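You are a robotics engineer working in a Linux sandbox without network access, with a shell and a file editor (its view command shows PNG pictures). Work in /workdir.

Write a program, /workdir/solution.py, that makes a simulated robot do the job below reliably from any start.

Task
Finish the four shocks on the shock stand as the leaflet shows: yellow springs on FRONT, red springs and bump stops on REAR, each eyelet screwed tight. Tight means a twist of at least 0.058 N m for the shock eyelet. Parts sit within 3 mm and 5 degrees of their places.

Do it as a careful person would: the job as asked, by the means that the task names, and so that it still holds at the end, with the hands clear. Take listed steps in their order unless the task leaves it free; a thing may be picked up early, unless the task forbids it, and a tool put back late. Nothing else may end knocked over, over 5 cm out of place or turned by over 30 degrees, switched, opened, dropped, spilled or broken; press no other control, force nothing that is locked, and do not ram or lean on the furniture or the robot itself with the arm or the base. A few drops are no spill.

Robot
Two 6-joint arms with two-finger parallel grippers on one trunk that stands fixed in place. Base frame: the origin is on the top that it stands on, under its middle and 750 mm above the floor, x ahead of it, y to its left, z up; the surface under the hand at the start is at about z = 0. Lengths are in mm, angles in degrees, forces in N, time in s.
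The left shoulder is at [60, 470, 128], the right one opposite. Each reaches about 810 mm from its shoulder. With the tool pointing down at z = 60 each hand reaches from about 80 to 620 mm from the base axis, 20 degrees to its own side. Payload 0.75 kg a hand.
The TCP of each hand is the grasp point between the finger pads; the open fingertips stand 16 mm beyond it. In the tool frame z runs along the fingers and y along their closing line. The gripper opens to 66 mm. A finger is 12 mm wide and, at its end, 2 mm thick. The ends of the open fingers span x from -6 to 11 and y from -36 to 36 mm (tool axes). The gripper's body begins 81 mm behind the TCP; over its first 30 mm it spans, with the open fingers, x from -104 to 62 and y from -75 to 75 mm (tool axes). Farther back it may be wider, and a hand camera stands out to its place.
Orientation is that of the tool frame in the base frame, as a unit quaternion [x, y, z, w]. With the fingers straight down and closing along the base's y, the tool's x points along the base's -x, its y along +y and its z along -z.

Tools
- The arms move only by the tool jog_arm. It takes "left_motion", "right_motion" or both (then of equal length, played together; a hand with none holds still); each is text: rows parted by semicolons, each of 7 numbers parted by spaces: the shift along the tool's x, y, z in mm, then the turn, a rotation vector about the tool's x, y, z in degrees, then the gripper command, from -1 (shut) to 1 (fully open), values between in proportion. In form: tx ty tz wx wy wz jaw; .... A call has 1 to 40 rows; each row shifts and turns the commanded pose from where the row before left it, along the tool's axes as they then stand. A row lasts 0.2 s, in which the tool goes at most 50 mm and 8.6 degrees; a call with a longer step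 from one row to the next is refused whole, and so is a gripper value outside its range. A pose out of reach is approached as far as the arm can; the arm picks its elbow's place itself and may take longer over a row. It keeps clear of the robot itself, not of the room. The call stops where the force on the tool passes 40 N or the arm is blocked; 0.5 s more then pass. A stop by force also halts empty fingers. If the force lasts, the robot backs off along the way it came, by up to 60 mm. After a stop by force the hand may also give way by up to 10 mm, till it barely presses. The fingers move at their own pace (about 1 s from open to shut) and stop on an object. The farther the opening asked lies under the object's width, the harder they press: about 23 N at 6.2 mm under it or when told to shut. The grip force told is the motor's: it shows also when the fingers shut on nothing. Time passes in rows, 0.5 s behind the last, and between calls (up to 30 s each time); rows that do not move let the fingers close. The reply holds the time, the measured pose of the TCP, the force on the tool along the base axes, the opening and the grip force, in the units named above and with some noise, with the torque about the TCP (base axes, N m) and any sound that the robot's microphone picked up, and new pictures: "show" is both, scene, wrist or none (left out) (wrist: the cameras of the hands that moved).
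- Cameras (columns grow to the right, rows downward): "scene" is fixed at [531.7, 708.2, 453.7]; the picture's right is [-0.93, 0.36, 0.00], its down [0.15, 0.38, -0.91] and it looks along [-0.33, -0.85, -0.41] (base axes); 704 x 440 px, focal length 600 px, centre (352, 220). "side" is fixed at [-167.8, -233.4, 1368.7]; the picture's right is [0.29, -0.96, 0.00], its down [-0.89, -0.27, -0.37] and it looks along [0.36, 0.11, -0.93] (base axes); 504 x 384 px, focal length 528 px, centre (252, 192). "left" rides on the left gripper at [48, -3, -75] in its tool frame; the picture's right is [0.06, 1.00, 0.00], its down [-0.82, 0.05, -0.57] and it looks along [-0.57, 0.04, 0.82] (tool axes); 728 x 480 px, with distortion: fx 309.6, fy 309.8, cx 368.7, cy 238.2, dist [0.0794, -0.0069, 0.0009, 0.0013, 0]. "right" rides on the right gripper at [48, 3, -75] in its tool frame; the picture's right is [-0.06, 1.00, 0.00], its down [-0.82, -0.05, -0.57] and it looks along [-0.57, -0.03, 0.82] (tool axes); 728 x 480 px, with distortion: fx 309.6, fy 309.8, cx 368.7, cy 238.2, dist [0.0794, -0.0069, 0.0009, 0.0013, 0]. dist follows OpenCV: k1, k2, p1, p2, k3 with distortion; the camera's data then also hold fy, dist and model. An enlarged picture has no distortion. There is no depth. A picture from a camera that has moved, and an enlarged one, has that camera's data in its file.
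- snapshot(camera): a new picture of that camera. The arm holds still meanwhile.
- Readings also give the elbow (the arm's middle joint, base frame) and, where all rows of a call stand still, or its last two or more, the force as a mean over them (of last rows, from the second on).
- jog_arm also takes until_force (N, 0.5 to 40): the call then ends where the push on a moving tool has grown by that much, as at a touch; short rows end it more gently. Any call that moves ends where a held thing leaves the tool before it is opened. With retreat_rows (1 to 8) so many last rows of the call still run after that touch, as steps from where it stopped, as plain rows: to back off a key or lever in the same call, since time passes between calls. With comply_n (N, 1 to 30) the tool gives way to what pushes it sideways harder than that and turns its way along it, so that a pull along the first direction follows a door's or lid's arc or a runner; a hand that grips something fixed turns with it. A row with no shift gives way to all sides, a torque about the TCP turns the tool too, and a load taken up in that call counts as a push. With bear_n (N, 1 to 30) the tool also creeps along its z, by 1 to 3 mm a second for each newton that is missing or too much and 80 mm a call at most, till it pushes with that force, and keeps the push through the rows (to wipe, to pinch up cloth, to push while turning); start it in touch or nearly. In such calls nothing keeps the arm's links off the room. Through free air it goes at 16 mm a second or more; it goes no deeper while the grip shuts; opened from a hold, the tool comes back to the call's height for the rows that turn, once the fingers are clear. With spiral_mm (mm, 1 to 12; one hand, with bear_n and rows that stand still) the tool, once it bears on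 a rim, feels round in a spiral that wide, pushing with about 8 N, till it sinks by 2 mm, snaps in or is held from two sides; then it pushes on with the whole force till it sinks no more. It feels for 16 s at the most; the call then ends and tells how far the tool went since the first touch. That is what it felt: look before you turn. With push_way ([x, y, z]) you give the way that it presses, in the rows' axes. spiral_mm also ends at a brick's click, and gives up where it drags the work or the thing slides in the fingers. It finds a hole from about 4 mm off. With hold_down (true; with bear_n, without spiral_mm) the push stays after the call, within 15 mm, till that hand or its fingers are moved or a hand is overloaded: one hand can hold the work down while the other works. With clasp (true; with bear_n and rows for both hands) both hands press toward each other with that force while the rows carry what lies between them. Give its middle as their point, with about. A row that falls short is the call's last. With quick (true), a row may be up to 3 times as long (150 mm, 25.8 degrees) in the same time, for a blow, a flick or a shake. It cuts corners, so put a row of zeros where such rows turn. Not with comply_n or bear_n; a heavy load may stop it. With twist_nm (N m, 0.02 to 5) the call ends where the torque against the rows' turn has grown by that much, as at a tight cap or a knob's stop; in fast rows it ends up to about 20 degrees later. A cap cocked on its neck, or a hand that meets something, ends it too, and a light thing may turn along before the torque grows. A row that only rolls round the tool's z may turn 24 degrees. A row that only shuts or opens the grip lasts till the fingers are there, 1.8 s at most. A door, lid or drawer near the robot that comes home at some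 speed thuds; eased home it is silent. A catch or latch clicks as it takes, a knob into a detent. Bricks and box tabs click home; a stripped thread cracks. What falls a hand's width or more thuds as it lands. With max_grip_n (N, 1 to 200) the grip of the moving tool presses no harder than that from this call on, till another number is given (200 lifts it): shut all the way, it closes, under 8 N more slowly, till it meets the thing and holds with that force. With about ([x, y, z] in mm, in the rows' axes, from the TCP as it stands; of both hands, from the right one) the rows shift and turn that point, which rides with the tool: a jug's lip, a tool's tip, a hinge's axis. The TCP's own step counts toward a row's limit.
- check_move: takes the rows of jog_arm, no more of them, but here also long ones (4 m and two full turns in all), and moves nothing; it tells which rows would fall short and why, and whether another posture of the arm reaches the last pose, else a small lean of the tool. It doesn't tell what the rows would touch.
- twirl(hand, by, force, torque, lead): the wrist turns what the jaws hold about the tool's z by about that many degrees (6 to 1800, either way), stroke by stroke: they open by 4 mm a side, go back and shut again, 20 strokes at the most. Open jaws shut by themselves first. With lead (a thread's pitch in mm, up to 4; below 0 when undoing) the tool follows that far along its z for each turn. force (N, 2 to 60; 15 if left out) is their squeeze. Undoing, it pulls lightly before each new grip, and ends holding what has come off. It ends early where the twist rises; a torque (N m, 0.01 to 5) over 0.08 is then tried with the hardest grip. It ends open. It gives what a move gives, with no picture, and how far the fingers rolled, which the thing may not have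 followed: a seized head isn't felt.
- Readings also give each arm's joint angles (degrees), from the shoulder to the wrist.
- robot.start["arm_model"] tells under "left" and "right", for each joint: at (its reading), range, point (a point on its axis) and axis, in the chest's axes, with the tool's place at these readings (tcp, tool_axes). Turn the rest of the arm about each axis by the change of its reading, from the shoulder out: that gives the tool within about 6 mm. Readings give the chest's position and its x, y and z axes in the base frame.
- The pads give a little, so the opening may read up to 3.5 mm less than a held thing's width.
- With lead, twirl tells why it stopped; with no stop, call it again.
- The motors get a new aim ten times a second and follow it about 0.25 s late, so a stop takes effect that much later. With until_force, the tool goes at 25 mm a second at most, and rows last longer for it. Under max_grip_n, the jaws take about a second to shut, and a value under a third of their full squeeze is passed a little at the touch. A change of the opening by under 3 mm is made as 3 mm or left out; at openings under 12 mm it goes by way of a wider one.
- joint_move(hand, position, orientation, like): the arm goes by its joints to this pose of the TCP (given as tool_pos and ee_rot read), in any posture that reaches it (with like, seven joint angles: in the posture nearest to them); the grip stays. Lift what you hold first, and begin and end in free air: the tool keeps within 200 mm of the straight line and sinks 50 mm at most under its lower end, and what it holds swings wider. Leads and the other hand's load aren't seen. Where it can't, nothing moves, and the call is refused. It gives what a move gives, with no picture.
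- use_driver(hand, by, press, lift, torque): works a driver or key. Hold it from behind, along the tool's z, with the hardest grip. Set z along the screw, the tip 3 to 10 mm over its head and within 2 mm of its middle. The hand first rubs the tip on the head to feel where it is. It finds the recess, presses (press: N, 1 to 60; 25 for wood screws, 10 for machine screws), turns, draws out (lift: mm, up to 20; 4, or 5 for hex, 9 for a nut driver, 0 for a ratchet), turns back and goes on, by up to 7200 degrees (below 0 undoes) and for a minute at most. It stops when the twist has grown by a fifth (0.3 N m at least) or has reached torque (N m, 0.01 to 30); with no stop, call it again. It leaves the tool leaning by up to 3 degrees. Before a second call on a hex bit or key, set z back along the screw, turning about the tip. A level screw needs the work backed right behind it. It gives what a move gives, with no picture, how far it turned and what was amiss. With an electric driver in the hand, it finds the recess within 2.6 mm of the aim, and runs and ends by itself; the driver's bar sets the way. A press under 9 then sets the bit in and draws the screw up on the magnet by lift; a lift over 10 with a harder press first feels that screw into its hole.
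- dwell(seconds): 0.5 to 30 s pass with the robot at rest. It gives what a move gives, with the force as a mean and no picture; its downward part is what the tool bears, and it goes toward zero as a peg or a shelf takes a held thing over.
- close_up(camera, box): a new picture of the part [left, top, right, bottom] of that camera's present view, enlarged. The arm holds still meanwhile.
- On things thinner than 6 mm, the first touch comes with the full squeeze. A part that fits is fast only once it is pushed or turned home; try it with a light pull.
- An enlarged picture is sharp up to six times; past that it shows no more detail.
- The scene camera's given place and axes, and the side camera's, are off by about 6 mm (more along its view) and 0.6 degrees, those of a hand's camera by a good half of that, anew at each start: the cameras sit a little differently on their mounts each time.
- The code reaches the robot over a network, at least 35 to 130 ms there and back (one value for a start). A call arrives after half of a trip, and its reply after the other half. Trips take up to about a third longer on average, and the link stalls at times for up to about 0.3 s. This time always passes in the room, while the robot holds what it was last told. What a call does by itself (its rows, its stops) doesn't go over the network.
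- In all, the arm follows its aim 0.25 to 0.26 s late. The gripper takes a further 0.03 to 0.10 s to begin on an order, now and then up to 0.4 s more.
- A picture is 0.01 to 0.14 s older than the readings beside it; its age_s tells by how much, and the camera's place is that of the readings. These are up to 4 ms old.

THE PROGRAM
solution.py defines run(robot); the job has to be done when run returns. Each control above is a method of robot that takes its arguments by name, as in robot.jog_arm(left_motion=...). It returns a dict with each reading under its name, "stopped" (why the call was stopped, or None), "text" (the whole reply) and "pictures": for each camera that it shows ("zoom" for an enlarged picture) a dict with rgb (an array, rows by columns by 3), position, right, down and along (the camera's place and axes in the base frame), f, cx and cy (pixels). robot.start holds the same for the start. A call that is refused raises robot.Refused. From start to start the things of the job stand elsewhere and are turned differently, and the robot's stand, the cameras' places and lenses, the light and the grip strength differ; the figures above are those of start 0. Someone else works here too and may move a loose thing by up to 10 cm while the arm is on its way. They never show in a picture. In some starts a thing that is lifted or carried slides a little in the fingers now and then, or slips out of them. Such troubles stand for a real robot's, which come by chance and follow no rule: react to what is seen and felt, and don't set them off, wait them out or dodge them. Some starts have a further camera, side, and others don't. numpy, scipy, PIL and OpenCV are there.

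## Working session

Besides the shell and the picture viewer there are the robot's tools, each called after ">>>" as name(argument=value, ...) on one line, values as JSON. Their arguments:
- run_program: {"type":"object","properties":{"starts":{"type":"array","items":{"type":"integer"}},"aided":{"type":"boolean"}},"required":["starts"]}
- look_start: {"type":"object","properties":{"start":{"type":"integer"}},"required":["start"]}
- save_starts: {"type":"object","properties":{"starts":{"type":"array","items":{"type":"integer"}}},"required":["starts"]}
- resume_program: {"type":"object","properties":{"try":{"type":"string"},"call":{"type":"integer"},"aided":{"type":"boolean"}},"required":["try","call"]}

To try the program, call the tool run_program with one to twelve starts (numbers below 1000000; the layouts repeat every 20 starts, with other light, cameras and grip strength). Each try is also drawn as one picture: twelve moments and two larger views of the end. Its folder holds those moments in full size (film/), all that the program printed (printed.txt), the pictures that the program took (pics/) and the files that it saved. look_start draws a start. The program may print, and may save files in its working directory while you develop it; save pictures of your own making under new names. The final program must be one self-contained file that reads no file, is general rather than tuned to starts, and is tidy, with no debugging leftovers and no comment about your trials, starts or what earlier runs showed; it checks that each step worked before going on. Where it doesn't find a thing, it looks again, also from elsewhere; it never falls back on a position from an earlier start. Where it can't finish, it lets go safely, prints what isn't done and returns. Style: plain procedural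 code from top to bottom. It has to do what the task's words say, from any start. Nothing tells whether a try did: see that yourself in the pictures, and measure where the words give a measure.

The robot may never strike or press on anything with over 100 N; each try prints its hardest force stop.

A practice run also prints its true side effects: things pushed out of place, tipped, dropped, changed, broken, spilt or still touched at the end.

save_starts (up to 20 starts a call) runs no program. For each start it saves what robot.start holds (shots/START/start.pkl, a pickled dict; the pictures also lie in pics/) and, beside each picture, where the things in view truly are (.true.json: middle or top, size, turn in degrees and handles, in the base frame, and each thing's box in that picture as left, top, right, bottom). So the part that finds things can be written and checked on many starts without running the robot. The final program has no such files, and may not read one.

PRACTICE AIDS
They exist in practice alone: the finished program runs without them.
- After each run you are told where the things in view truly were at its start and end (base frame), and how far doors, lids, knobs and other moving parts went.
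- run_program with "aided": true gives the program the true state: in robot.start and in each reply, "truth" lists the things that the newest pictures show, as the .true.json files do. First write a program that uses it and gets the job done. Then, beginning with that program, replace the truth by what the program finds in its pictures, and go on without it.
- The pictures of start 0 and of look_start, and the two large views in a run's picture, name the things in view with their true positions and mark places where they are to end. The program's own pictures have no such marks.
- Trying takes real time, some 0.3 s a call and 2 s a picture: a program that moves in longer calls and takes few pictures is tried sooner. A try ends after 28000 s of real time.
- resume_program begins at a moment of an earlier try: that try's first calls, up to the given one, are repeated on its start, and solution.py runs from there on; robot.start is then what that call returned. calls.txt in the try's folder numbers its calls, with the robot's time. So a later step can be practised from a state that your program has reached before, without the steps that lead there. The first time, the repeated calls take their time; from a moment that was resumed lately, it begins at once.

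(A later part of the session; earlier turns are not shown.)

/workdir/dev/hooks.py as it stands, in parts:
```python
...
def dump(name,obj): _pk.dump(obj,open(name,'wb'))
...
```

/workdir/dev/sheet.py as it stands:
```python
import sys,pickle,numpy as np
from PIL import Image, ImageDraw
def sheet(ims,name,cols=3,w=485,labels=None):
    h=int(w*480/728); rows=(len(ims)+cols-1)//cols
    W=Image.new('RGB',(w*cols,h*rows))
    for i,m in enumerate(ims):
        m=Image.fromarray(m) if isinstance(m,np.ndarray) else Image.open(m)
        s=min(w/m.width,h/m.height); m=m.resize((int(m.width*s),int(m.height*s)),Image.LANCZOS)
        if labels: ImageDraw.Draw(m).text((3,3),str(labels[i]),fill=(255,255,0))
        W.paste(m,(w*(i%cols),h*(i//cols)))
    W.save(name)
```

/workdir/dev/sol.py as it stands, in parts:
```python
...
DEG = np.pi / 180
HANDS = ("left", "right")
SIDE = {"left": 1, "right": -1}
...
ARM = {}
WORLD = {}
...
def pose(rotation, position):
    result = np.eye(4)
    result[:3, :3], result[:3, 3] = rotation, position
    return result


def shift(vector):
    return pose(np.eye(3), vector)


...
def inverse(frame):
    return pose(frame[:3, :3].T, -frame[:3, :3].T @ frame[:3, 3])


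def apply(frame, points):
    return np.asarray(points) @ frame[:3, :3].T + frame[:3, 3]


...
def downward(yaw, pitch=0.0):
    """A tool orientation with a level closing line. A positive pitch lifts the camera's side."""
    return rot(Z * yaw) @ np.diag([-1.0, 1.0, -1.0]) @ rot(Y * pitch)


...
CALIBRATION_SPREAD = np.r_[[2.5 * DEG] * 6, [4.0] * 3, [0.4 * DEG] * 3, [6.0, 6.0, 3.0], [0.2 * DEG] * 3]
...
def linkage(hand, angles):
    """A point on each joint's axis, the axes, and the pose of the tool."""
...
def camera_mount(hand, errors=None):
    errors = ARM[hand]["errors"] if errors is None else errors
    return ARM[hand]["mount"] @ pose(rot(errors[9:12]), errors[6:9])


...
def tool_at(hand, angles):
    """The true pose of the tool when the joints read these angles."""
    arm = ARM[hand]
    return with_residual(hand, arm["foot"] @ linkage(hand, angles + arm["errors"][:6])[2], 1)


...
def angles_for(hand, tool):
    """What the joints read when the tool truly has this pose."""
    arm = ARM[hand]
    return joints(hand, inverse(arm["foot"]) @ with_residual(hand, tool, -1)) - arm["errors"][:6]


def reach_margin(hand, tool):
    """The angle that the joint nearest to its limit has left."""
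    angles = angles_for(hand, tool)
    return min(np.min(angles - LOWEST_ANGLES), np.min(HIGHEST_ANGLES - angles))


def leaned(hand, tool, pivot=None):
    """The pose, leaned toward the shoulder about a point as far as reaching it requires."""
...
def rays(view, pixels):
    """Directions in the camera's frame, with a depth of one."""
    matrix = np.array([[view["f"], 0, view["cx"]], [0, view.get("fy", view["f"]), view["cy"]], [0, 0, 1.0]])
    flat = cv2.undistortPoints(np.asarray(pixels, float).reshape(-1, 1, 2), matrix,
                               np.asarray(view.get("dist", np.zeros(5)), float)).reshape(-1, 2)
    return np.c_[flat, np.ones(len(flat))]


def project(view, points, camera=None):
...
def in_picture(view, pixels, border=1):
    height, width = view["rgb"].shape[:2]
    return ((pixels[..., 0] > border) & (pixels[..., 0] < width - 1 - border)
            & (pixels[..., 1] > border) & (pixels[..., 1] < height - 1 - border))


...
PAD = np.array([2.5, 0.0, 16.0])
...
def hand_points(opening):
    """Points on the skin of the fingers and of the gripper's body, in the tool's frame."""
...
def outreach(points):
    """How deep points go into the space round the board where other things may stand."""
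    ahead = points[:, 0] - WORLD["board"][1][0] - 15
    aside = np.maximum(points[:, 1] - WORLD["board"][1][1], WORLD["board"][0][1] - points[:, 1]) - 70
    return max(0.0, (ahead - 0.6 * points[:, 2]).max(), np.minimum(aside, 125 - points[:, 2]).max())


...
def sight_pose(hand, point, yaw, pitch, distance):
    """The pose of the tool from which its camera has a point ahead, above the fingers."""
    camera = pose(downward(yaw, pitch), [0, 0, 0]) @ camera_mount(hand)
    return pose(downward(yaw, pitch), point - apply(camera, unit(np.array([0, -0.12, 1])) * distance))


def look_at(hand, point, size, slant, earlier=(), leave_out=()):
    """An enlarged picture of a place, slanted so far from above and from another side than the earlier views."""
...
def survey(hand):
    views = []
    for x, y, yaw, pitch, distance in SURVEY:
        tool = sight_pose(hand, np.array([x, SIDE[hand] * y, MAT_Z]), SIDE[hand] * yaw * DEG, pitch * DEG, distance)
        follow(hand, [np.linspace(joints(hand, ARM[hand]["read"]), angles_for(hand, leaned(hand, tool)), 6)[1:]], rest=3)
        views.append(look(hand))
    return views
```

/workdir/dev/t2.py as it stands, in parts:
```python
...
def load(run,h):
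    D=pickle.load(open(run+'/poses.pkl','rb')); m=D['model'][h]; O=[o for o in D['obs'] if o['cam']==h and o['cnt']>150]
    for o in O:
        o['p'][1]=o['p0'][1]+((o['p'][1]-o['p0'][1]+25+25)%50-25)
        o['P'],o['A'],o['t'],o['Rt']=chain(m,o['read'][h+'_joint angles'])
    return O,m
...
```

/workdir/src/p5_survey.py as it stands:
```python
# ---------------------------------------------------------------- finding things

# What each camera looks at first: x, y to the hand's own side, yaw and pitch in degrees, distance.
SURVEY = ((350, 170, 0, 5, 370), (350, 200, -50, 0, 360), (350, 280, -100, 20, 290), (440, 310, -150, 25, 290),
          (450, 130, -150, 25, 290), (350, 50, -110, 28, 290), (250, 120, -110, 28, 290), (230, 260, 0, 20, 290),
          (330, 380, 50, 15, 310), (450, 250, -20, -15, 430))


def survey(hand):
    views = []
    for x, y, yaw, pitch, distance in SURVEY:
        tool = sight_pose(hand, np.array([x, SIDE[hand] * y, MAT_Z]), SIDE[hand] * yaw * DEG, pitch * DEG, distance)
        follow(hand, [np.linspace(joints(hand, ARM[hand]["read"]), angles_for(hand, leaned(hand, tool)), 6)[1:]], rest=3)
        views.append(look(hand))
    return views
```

```bash
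cd /workdir && cat build.py dev/hooks.py dev/collect.py dev/vs.py
```

```text
import sys,glob
parts=sorted(glob.glob('/workdir/src/p*.py'))
s='\n\n'.join(open(p).read().rstrip('\n')+'\n' for p in parts)
open('/workdir/dev/sol.py','w').write(s)
for t in sys.argv[1:]: s+='\n\n'+open('/workdir/dev/'+t+'.py').read()
open('/workdir/solution.py','w').write(s)
import pickle as _pk, time as _tm, os
np.set_printoptions(precision=2, suppress=True, linewidth=170, sign=' ', floatmode='fixed')
def dump(name,obj): _pk.dump(obj,open(name,'wb'))
def state(): return {'ARM':ARM,'WORLD':{k:v for k,v in WORLD.items() if k!='robot'}}
def start_no(): return int(os.getcwd().split('start')[-1].split('_')[0])
def restore(robot,path):
    x=_pk.load(open('/workdir/runs/'+path,'rb')); ARM.update(x[0]['ARM']); WORLD.update(x[0]['WORLD']); WORLD['robot']=robot; return x[1:]
def brief(r): return ' | '.join(l for l in r['text'].split('\n') if not l.startswith(('left','chest','right','clock')))
def run(robot):
    set_up_arms(robot); TR={}
    class Spy:
        Refused=robot.Refused
        def __getattr__(s,n):
            def f(**k):
                r=getattr(robot,n)(**k)
                if n=='snapshot':
                    t=r['truth']; t=t['things'] if isinstance(t,dict) and 'things' in t else t
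                    for x in t: TR[(x['name'],tuple(np.round(np.array(x['centre'])/1)))]=x
                return r
            return f
    WORLD.update(robot=Spy(),lumps=[],parts=[],shocks=[],working=None); V=[]; t0=_tm.time()
    home=lambda h: follow(h,[np.linspace(joints(h,ARM[h]['read']),angles_for(h,pose(downward(-SIDE[h]*30*DEG),[230,SIDE[h]*370,260])),6)[1:]])
    for h in HANDS: get_in_step(h); home(h)
    for h in HANDS: V+=survey(h); home(h)
    off=np.r_[wrap(WORLD['bold']-[0,25],50),0]; t1=_tm.time()
    n=start_no()%20; c=-75 if n in (0,2,5,7,12,19) else -25 if n==6 else 25
    C=np.array([350,c])+off[:2]
    WORLD.update(board=(C-[142,313],C+[142,313]),stand=(C-[38,115],C+[38,115]),shocks=[{'foot':np.r_[C+[0,d],32]} for d in (-84,-28,28,84)])
    names={'preload collar':'collar','spring cup':'cup','shock eyelet':'eyelet'}; T=list(TR.values())
    WORLD['parts']=[{'kind':names.get(t['name'],t['name']),'pose':shift(np.array(t['centre'])+off),'truth':t} for t in T]
    dump('survey.pkl',(state(),V,off)); Z_=[]; seen={}
    for h in HANDS:
        for p in sorted(WORLD['parts'],key=lambda p:p['pose'][1,3]):
            P=p['pose'][:3,3]
            if (P[1]>0)!=(h=='left'): continue
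            odd=p['truth']['tilt']!=0 or P[2]<16
            if not odd and seen.get(p['kind'],0)>=1: continue
            seen[p['kind']]=seen.get(p['kind'],0)+(not odd); vs=[]
            for slant in (12,35):
                try: vs.append(look_at(h,P,50+SHAPES[p['kind']]['height']*.7,slant*DEG,vs,[p]))
                except Trouble as e: print(p['kind'],P,e)
            Z_.append((p,vs))
    dump('close.pkl',Z_); print(len(T),off,[len(v['mat']) for v in V],'t %.0f %.0f'%(t1-t0,_tm.time()-t1),len(Z_))
import sys,pickle,glob; sys.path.insert(0,'/workdir/dev')
from sheet import sheet
d=sorted(glob.glob('/workdir/runs/*'))[-1] if len(sys.argv)<2 or sys.argv[1]=='-' else glob.glob('/workdir/runs/'+sys.argv[1]+'*')[0]
V=pickle.load(open(d+'/V.pkl','rb')); cols=int(sys.argv[2]) if len(sys.argv)>2 else 3
sheet([v['rgb'] for v in V],'/workdir/v/a.png',cols,1400//cols,list(range(len(V))))
```

```bash
cd /workdir && cat dev/sheet.py && python3 - <<'E'
import pickle,sys
sys.path.insert(0,'dev')
from sheet import sheet
st,V,off=pickle.load(open('runs/022_start5/survey.pkl','rb'))
sheet([v['rgb'] for v in V[:10]],'v/a.png',3,600,list(range(10)))
print(off,[len(v['mat']) for v in V])
Z=pickle.load(open('runs/022_start5/close.pkl','rb'))
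print(len(Z),Z[0][1][0]['rgb'].shape)
sheet([v['rgb'] for p,vs in Z for v in vs],'v/b.png',6,300,[p['kind'] for p,vs in Z for v in vs])
E
```

```text
import sys,pickle,numpy as np
from PIL import Image, ImageDraw
def sheet(ims,name,cols=3,w=485,labels=None):
    h=int(w*480/728); rows=(len(ims)+cols-1)//cols
    W=Image.new('RGB',(w*cols,h*rows))
    for i,m in enumerate(ims):
        m=Image.fromarray(m) if isinstance(m,np.ndarray) else Image.open(m)
        s=min(w/m.width,h/m.height); m=m.resize((int(m.width*s),int(m.height*s)),Image.LANCZOS)
        if labels: ImageDraw.Draw(m).text((3,3),str(labels[i]),fill=(255,255,0))
        W.paste(m,(w*(i%cols),h*(i//cols)))
    W.save(name)
[0. 5. 0.] [549, 201, 438, 435, 603, 947, 734, 0, 0, 321, 1150, 1111, 1261, 976, 1075, 1331, 1108, 829, 736, 1091]
13 (479, 728, 3)
```

View /workdir/v/a.png

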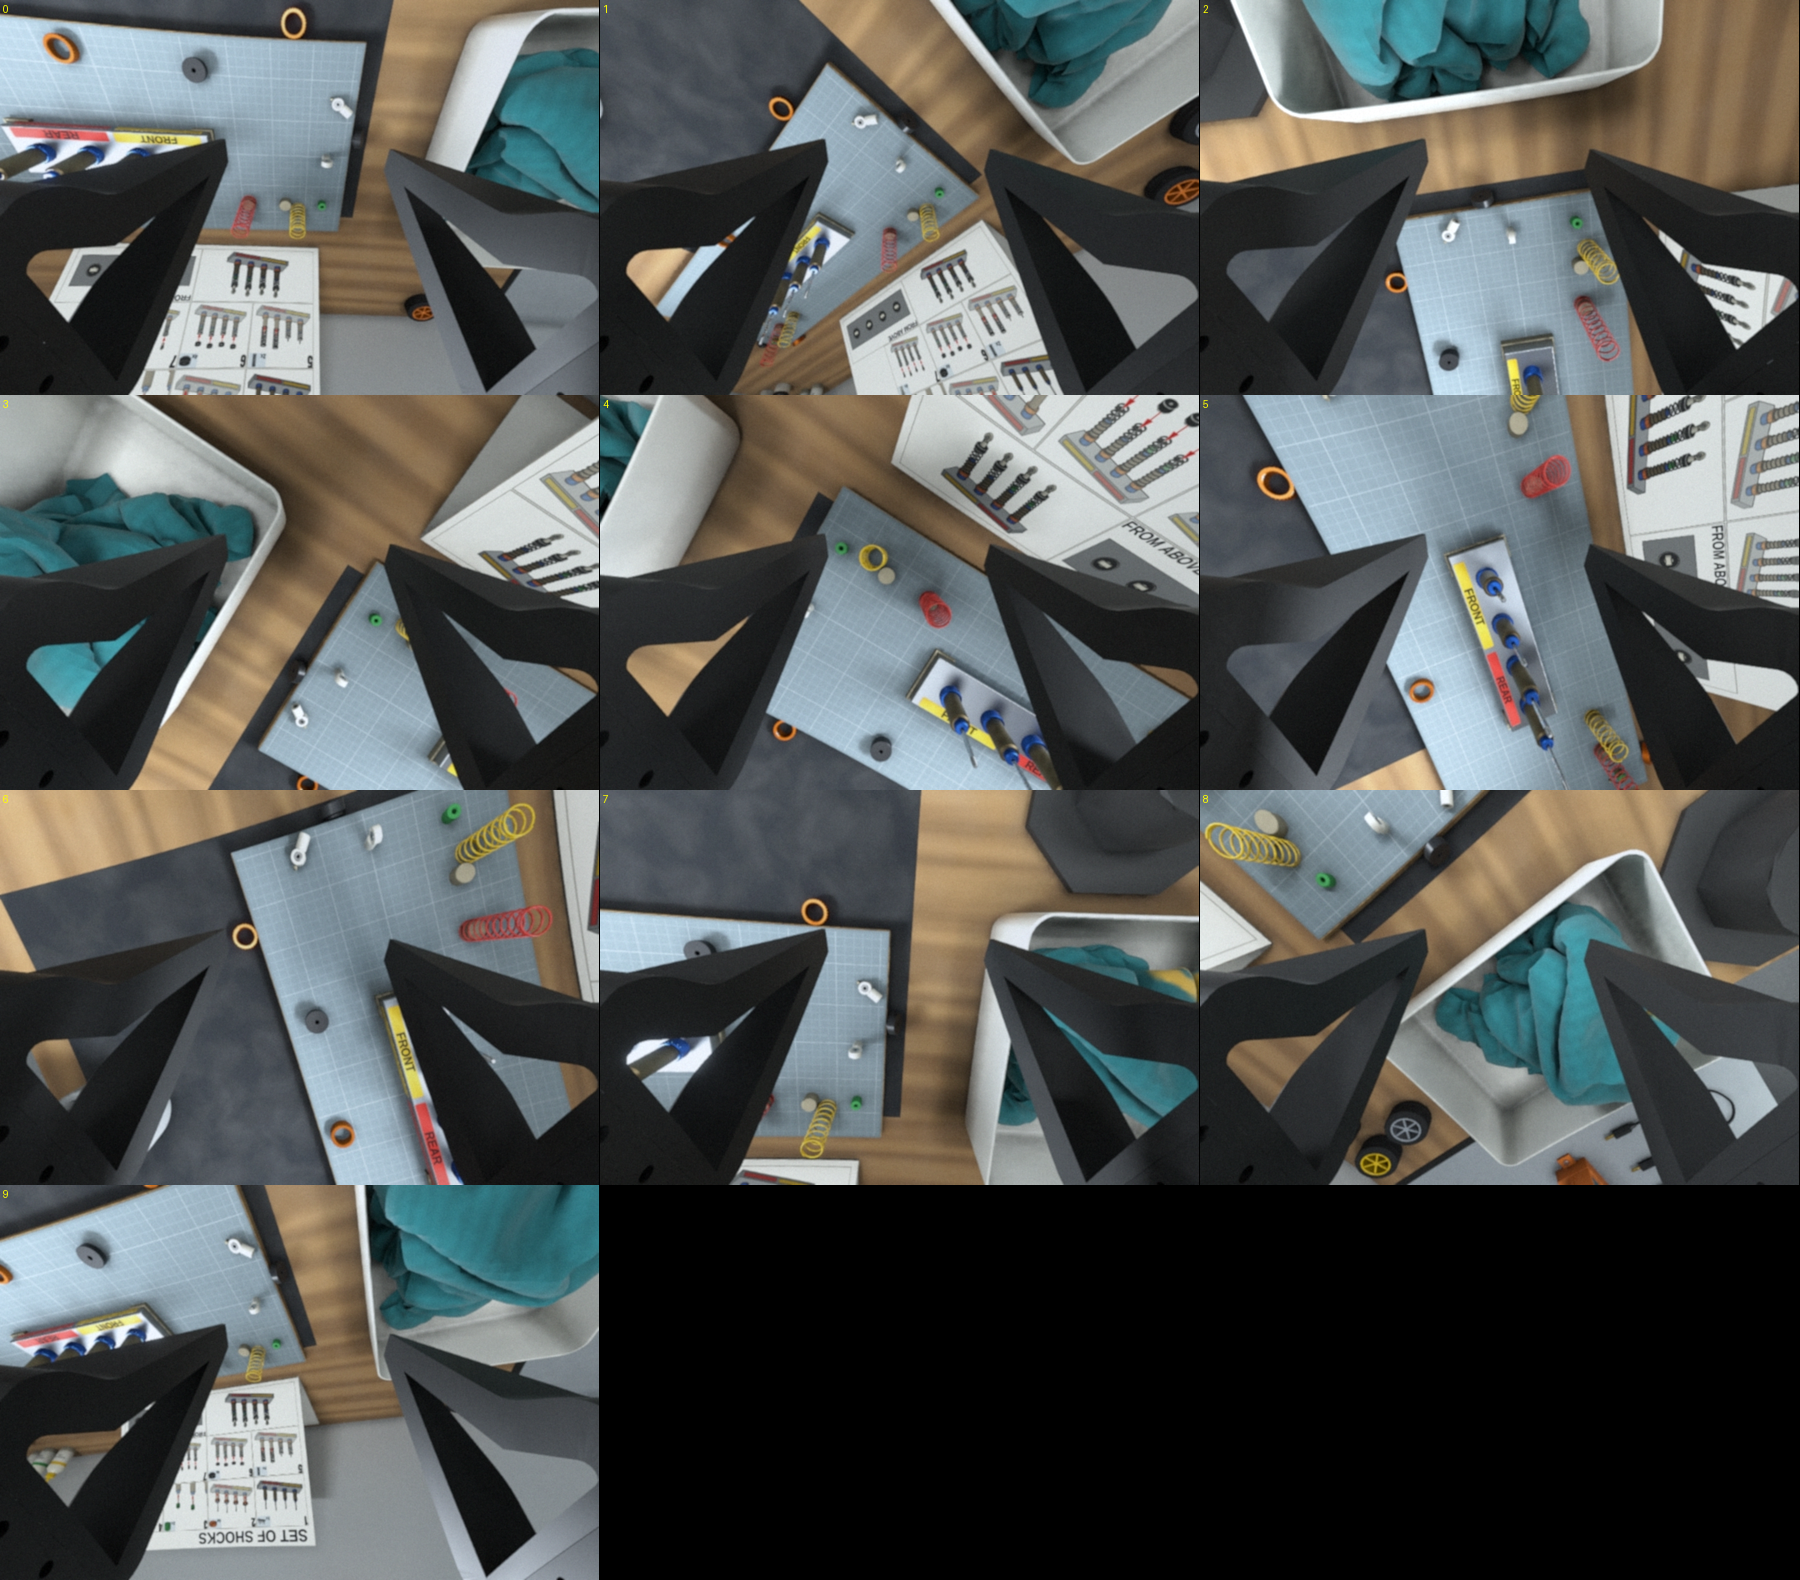

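View /workdir/v/b.png

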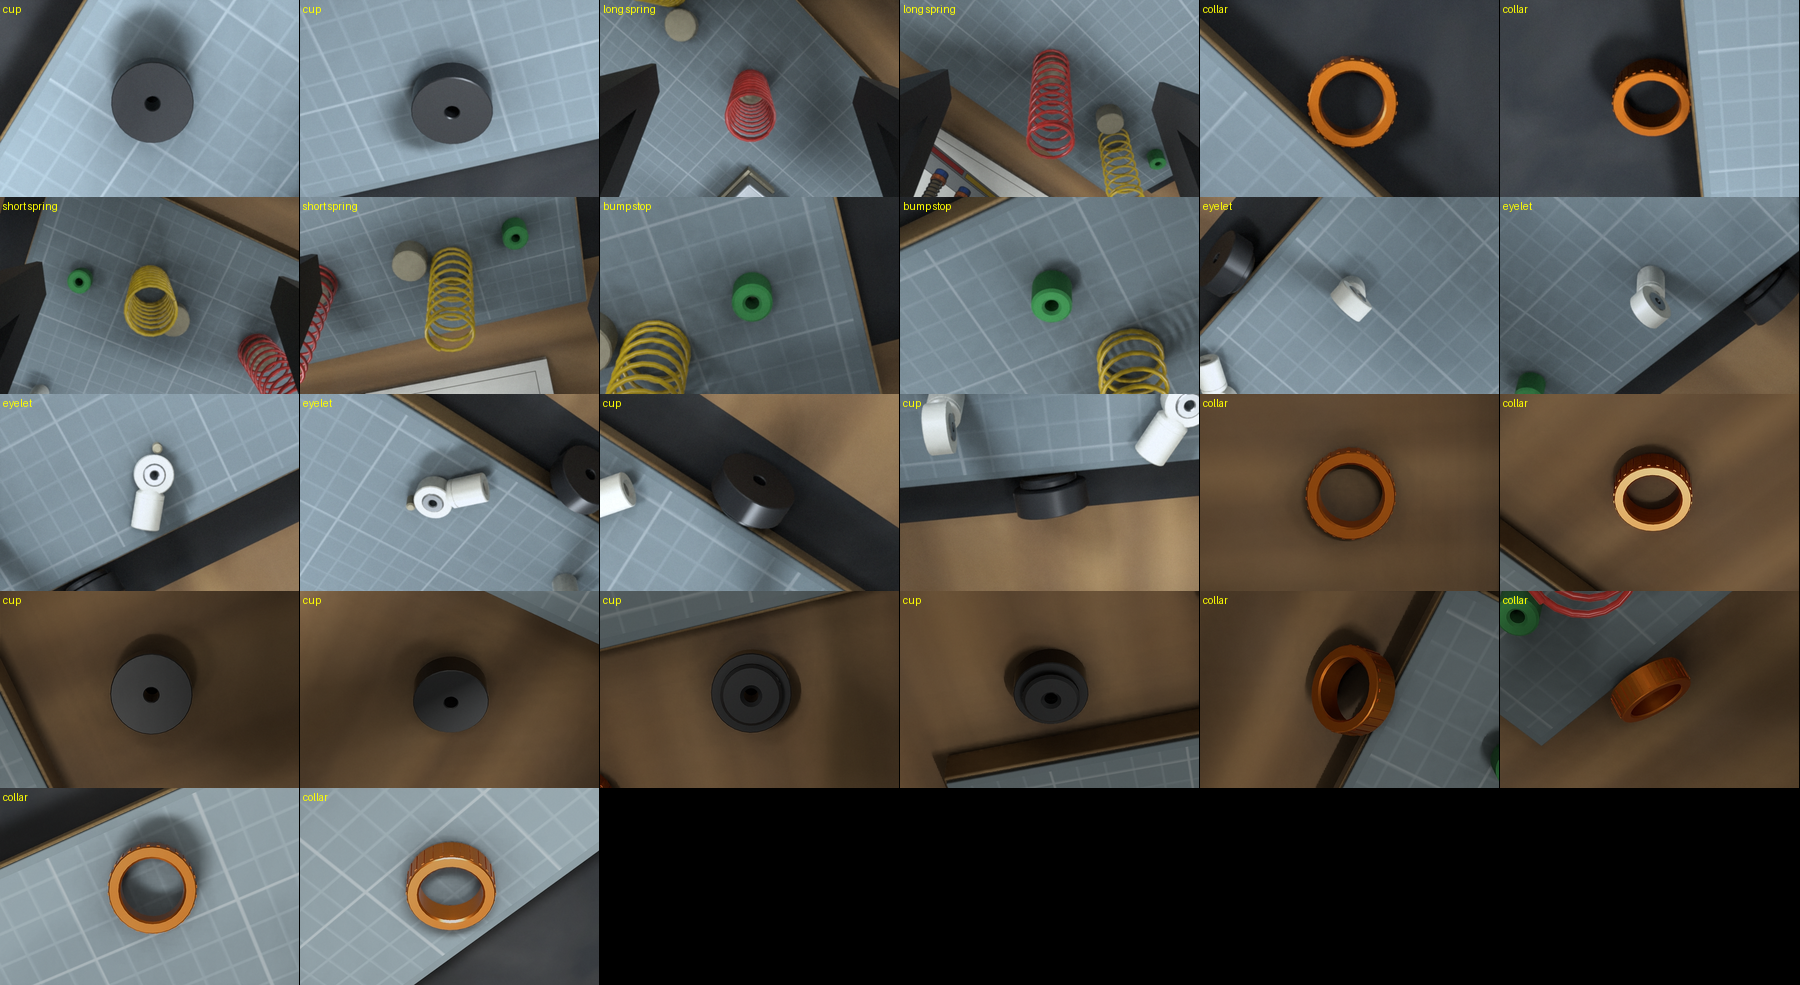

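```bash
cd /workdir && python3 build.py && cat > dev/off.py <<'E'
import sys,pickle,glob,json,time; sys.path.insert(0,'/workdir/dev')
from sol import *
import sol
from sheet import sheet
from PIL import Image
np.set_printoptions(precision=2, suppress=True, linewidth=170, sign=' ', floatmode='fixed')
def load(path):
    x=pickle.load(open(path,'rb')); ARM.update(x[0]['ARM']); WORLD.clear(); WORLD.update(x[0]['WORLD']); return x[1:]
def gamma(rgb,g=0.6): return (255*(rgb/255.)**g).astype(np.uint8)
E
cat > dev/t4.py <<'E'
from off import *
V,off=load('runs/022_start5/survey.pkl')
def behind_fingers(view, points, margin=0.6):
    eye=apply(inverse(view['tool']),view['camera'][:3,3]); ends=apply(inverse(view['tool']),points)
    hidden=np.zeros(points.shape[:-1],bool)
    for side in (-1,1):
        normals=np.array([[0,0,1],[0,-side,0],[0,side,0.21],[1,0,0.26],[-1,0,0.26]])
        limits=np.array([16,-view['gap']/2,view['gap']/2+2+0.21*16,PAD[0]+5.3+0.26*16,-PAD[0]+5.3+0.26*16])+margin
        rates=(ends-eye)@normals.T; t=(limits-normals@eye)/np.where(np.abs(rates)<1e-9,1e-9,rates)
        hidden|=np.where(rates<0,t,0).max(-1)<np.where(rates>=0,t,1).min(-1)
    return hidden
ims=[]
for v in (V[5],V[15]):
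    uu,vv=np.meshgrid(np.arange(728),np.arange(480)); d=rays(v,np.c_[uu.ravel(),vv.ravel()])
    P=apply(v['camera'],d*300); h=behind_fingers(v,P,0).reshape(480,728)
    im=gamma(v['rgb']); e=cv2.morphologyEx(h.astype(np.uint8),cv2.MORPH_GRADIENT,np.ones((2,2)))>0; im[e]=(255,0,0); ims.append(im); print(h.mean(),v['gap'])
    for g in (0,20,40):
        print(g,behind_fingers(dict(v,gap=g),P,0).mean())
sheet(ims,'v/a.png',2,728)
E
cd dev && cd .. && PYTHONPATH=dev python3 dev/t4.py
```

```text
Traceback (most recent call last):
  File "/workdir/dev/t4.py", line 1, in <module>
    from off import *
  File "/workdir/dev/off.py", line 2, in <module>
    from sol import *
  File "/workdir/dev/sol.py", line 6, in <module>
    import cv2
ModuleNotFoundError: No module named 'cv2'
```

View /workdir/v/a.png

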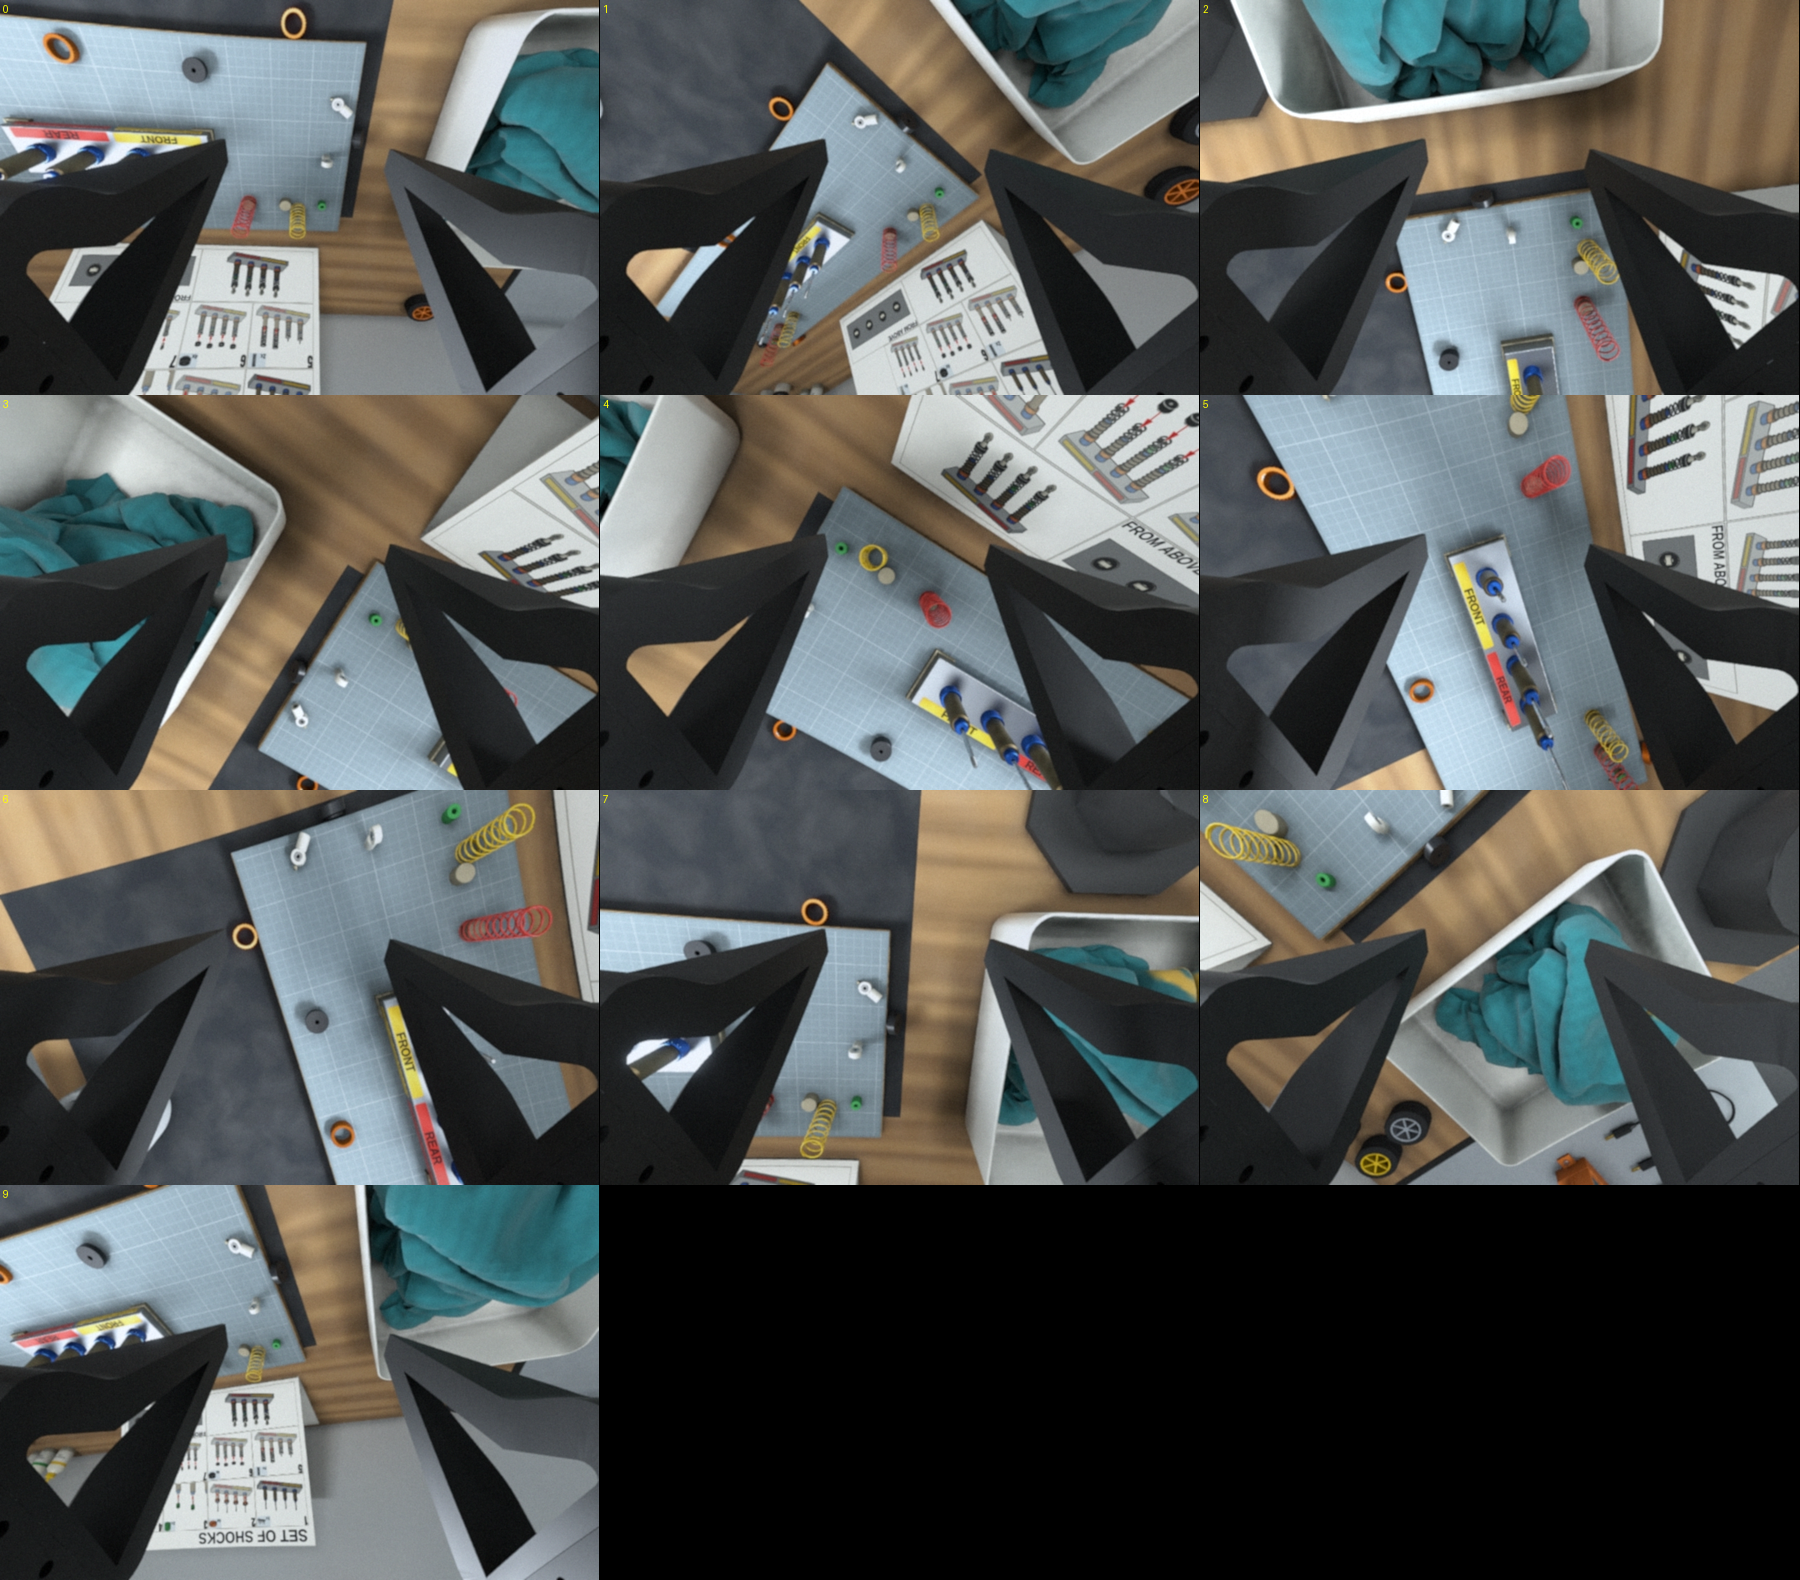

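```bash
cd /workdir && python3 dev/t4.py
```

```text
0.3391941391941392 66.0
0 0.3546760531135531
20 0.4021348443223443
40 0.390748054029304
0.35458733974358975 66.0
0 0.423941163003663
20 0.44419642857142855
40 0.41822916666666665
```

View /workdir/v/a.png

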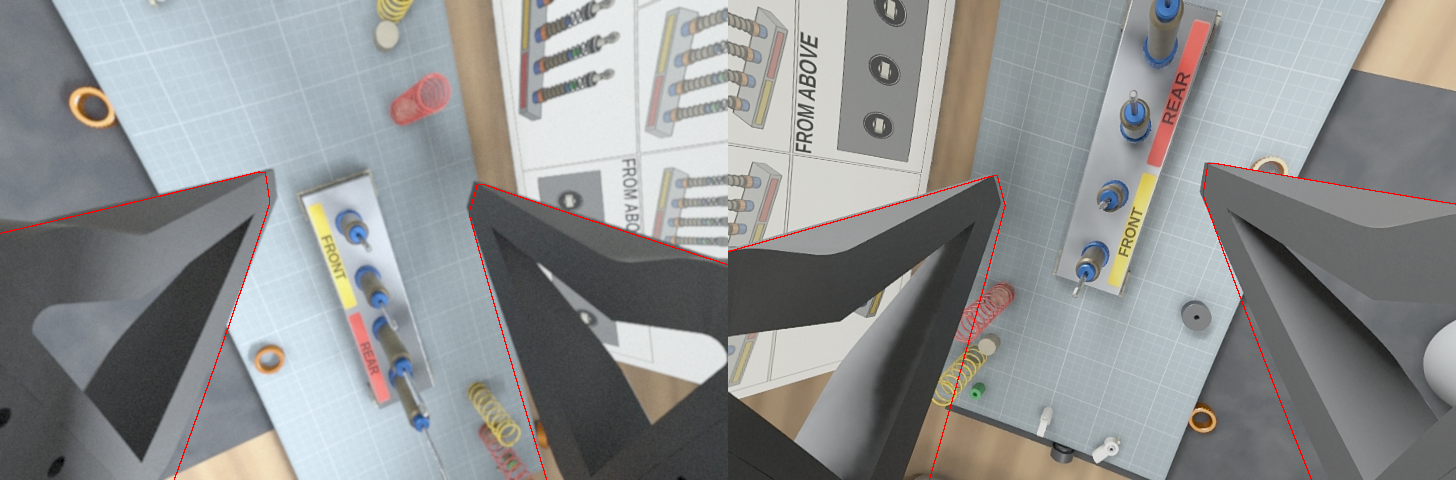

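```bash
cd /workdir && cat > dev/t5.py <<'E'
from off import *
exec(open('/workdir/dev/t4.py').read().split('ims=[]')[0].split('\n',1)[1])
for h in HANDS:
    ARM[h].update(errors=np.zeros(18),foot=np.eye(4),residual=None)
hand='left'; v0=V[0]
xs,ys=np.meshgrid(np.arange(155,546,15.),np.arange(7,440,15.),indexing='ij'); G=np.c_[xs.ravel(),ys.ravel(),np.full(xs.size,16.)]
Gm=G*[1,-1,1]
WORLD['board']=(np.array([208,-388.]),np.array([492,238.]))
pts=hand_points(66); C=[]
def seen(view,P):
    way=view['camera'][:3,3]-P; d=np.linalg.norm(way,axis=1)
    ok=in_picture(view,project(view,P),25)&~behind_fingers(view,P,3)
    return ok*np.clip((0.5+way[:,2]/d-1.05)/0.3,0,1)*np.clip((480-d)/150,0,1)
board=(G[:,0]>208)&(G[:,0]<492)&(G[:,1]<238)
for x in range(200,521,40):
  for y in range(40,420,40):
    for yaw in range(-180,180,30):
      for pitch in (0,15,30):
        for dist in (290,340):
            tool=sight_pose(hand,np.array([x,y,16.]),yaw*DEG,pitch*DEG,dist)
            if reach_margin(hand,tool)<6*DEG: continue
            cl=apply(tool,pts)
            if cl[:,2].min()<190 or outreach(cl)>0: continue
            view=dict(v0,tool=tool,camera=tool@camera_mount(hand))
            s=seen(view,G); m=seen(view,Gm)
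            b=(s[board]>0).sum()+(m[board]>0).sum()
            if b<110: continue
            ang=angles_for(hand,tool); points,axes,t=linkage(hand,ang); e=view['camera']; place,R,zero=e[:3,3],e[:3,:3],np.zeros((3,3))
            J=np.block([[np.cross(axes,place-points).T,R,zero,np.eye(3),np.cross(np.eye(3),place-points[0]).T],[axes.T,zero,R,zero,np.eye(3)]])
            w=np.r_[[0.25]*3,[0.05*DEG]*3]**-2
            C.append(((x,y,yaw,pitch,dist),s+m,J.T*w@J,ang,b))
print(len(C))
S=np.array([c[1] for c in C]); I=np.array([c[2] for c in C]); P0=np.diag(CALIBRATION_SPREAD**-2)
N=9; sel=[]
def gain(rest):
    cov=S[rest].sum(0) if rest else 0*S[0]; inf=P0+(I[rest].sum(0) if rest else 0)
    return (1-np.exp(-(cov+S)/1.3)).mean(1)+0.006*np.linalg.slogdet(inf+I)[1]
for k in range(N): sel.append(int(np.argmax(gain(sel))))
for it in range(4):
    for k in range(N): sel[k]=int(np.argmax(gain(sel[:k]+sel[k+1:])))
import itertools
home=angles_for(hand,pose(downward(-30*DEG),[230,370,260])); W=np.array([14,14,10,6,6,5])
A=[C[i][3] for i in sel]+[home]; D=np.array([[np.abs(a-b)@W for a in A] for b in A])
best=min(itertools.permutations(range(N)),key=lambda p:D[N,p[0]]+D[p[-1],N]+sum(D[a,b] for a,b in zip(p,p[1:])))
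for k in best: print(C[sel[k]][0],C[sel[k]][4],A[k]/DEG)
cov=S[sel].sum(0).reshape(xs.shape); print(np.round(cov[::2,::2]).astype(int))
E
time python3 dev/t5.py
```

```text
2197
(280, 240, 0, 0, 340) 201 [-65.64 -97.54  95.70   0.00  91.85 -65.64]
(360, 280, 120, 30, 290) 160 [ -19.85  -96.28  104.25  -21.83   60.10 -132.56]
(320, 320, 30, 30, 290) 128 [-15.20 -75.71  82.21 -21.51 104.60 -46.76]
(480, 280, 60, 30, 340) 111 [-11.01 -48.10  31.68 -31.07 113.63 -81.91]
(280, 40, 0, 15, 290) 350 [-61.91 -50.00  41.44 -13.69 105.33 -64.76]
(440, 280, -90, 30, 290) 156 [-38.95 -53.37  50.11  24.66 111.28  56.43]
(400, 40, -180, 30, 290) 354 [-61.89 -53.45  50.25  26.67  79.23 116.30]
(400, 160, -180, 30, 290) 302 [-53.33 -74.49  80.66  25.82  67.05 120.00]
(280, 280, -90, 0, 340) 157 [ -19.86 -103.73  100.72    0.00   93.01   70.14]
[[ 3  3  3  2  2  3  2  2  2  2  2  3  4  3  2]
 [ 4  5  5  5  5  5  4  4  3  4  3  3  4  4  3]
 [ 5  6  6  6  5  6  4  5  4  4  4  5  5  4  3]
 [ 5  6  6  5  5  6  5  5  5  5  5  4  4  4  2]
 [ 4  4  5  4  4  4  5  4  4  5  6  4  4  3  2]
 [ 4  4  4  4  5  4  5  5  5  4  5  5  4  4  2]
 [ 4  4  4  5  6  5  5  5  5  4  4  4  4  4  3]
 [ 4  5  3  5  6  5  5  5  5  5  4  4  4  4  3]
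 [ 4  5  4  4  6  6  4  5  3  4  4  4  4  4  3]
 [ 5  5  4  5  5  5  5  5  4  5  5  5  5  4  4]
 [ 5  5  5  5  5  5  5  5  5  5  4  5  4  4  4]
 [ 4  4  5  5  5  5  5  5  5  4  6  4  4  4  4]
 [ 4  4  4  5  4  4  4  5  4  4  5  5  4  3  3]
 [ 3  3  4  4  3  3  3  2  2  2  3  4  4  3  2]]
real	0m5.108s
user	0m5.088s
sys	0m0.176s
```

```bash
cd /workdir && python3 - <<'E'
import re
s=open('src/p5_survey.py').read()
s=re.sub(r"SURVEY = \(.*?\)\)\n", '''SURVEY = ((280, 240, 0, 0, 340), (280, 40, 0, 15, 290), (400, 40, -180, 30, 290), (400, 160, -180, 30, 290),
          (280, 280, -90, 0, 340), (440, 280, -90, 30, 290), (480, 280, 60, 30, 340), (360, 280, 120, 30, 290),
          (320, 320, 30, 30, 290))
''', s, flags=re.S, count=1)
open('src/p5_survey.py','w').write(s)
s=open('dev/collect.py').read()
s=s.replace("odd=p['truth']['tilt']!=0 or P[2]<16","odd=p['truth']['tilt'] not in (0,180) or p['kind']=='cup'")
s=s.replace("    dump('close.pkl',Z_)","""        sh=WORLD['shocks'][3 if h=='left' else 0]; vs=[]
        for slant in (35,35):
            vs.append(look_at(h,sh['foot']+Z*55,150,slant*DEG,vs,[sh]))
        Z_.append(({'kind':'shock','pose':shift(sh['foot'])},vs))
    dump('close.pkl',Z_)""")
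open('dev/collect.py','w').write(s)
E
python3 build.py hooks collect && cat > dev/t6.py <<'E'
from off import *
V,off=load('runs/022_start5/survey.pkl')
pts=hand_points(66)
for hand in HANDS:
    ARM[hand].update(errors=np.zeros(18),foot=np.eye(4),residual=None)
    home=angles_for(hand,pose(downward(-SIDE[hand]*30*DEG),[230,SIDE[hand]*370,260]))
    A=[home]+[angles_for(hand,leaned(hand,sight_pose(hand,np.array([x,SIDE[hand]*y,16.]),SIDE[hand]*yaw*DEG,p*DEG,d))) for x,y,yaw,p,d in SURVEY]+[home]
    print([ (int(min(apply(tool_at(hand,q),pts)[:,2].min() for q in np.linspace(a,b,20))),int(max(outreach(apply(tool_at(hand,q),pts)) for q in np.linspace(a,b,20)))) for a,b in zip(A,A[1:])])
for n in range(20):
    s=pickle.load(open('shots/%d/start.pkl'%n,'rb')); print(n,s['left_tool_pos'],s['right_tool_pos'],end=' | ')
E
python3 dev/t6.py
```

```text
[(225, 0), (197, 0), (178, 0), (202, 0), (202, 0), (202, 0), (195, 0), (202, 0), (193, 0), (202, 0)]
[(225, 0), (197, 0), (178, 0), (202, 0), (202, 0), (202, 0), (195, 0), (202, 0), (193, 0), (202, 0)]
0 [279.4, 73.7, 285.4] [318.0, -154.8, 237.2] | 1 [303.0, 182.8, 302.2] [329.4, -126.0, 236.9] | 2 [328.7, 129.4, 261.3] [319.6, -150.0, 237.1] | 3 [305.3, 179.3, 259.9] [340.3, -91.9, 235.9] | 4 [311.2, 168.8, 273.1] [339.4, -92.6, 235.7] | 5 [337.2, 103.5, 236.1] [304.0, -180.3, 237.4] | 6 [326.9, 136.0, 270.4] [307.0, -175.6, 273.9] | 7 [325.3, 137.2, 236.8] [324.6, -139.8, 237.4] | 8 [354.0, 222.3, 237.1] [338.4, -97.3, 235.8] | 9 [317.3, 156.3, 236.8] [328.2, -130.0, 269.1] | 10 [318.6, 153.9, 272.1] [324.4, -139.3, 236.0] | 11 [316.3, 158.2, 237.4] [343.0, -78.4, 235.7] | 12 [270.4, 103.7, 290.0] [305.4, -179.1, 298.7] | 13 [339.4, 96.7, 235.8] [318.3, -152.6, 236.6] | 14 [311.3, 167.7, 236.7] [327.6, -130.1, 236.7] | 15 [330.7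, 256.9, 237.7] [348.7, -47.6, 235.0] | 16 [327.2, 132.8, 236.4] [320.9, -148.1, 274.2] | 17 [334.2, 112.9, 236.2] [329.4, -125.4, 235.9] | 18 [315.3, 160.1, 282.8] [276.4, -81.0, 271.0] | 19 [328.6, 130.3, 258.0] [308.9, -172.1, 237.7] | 
```

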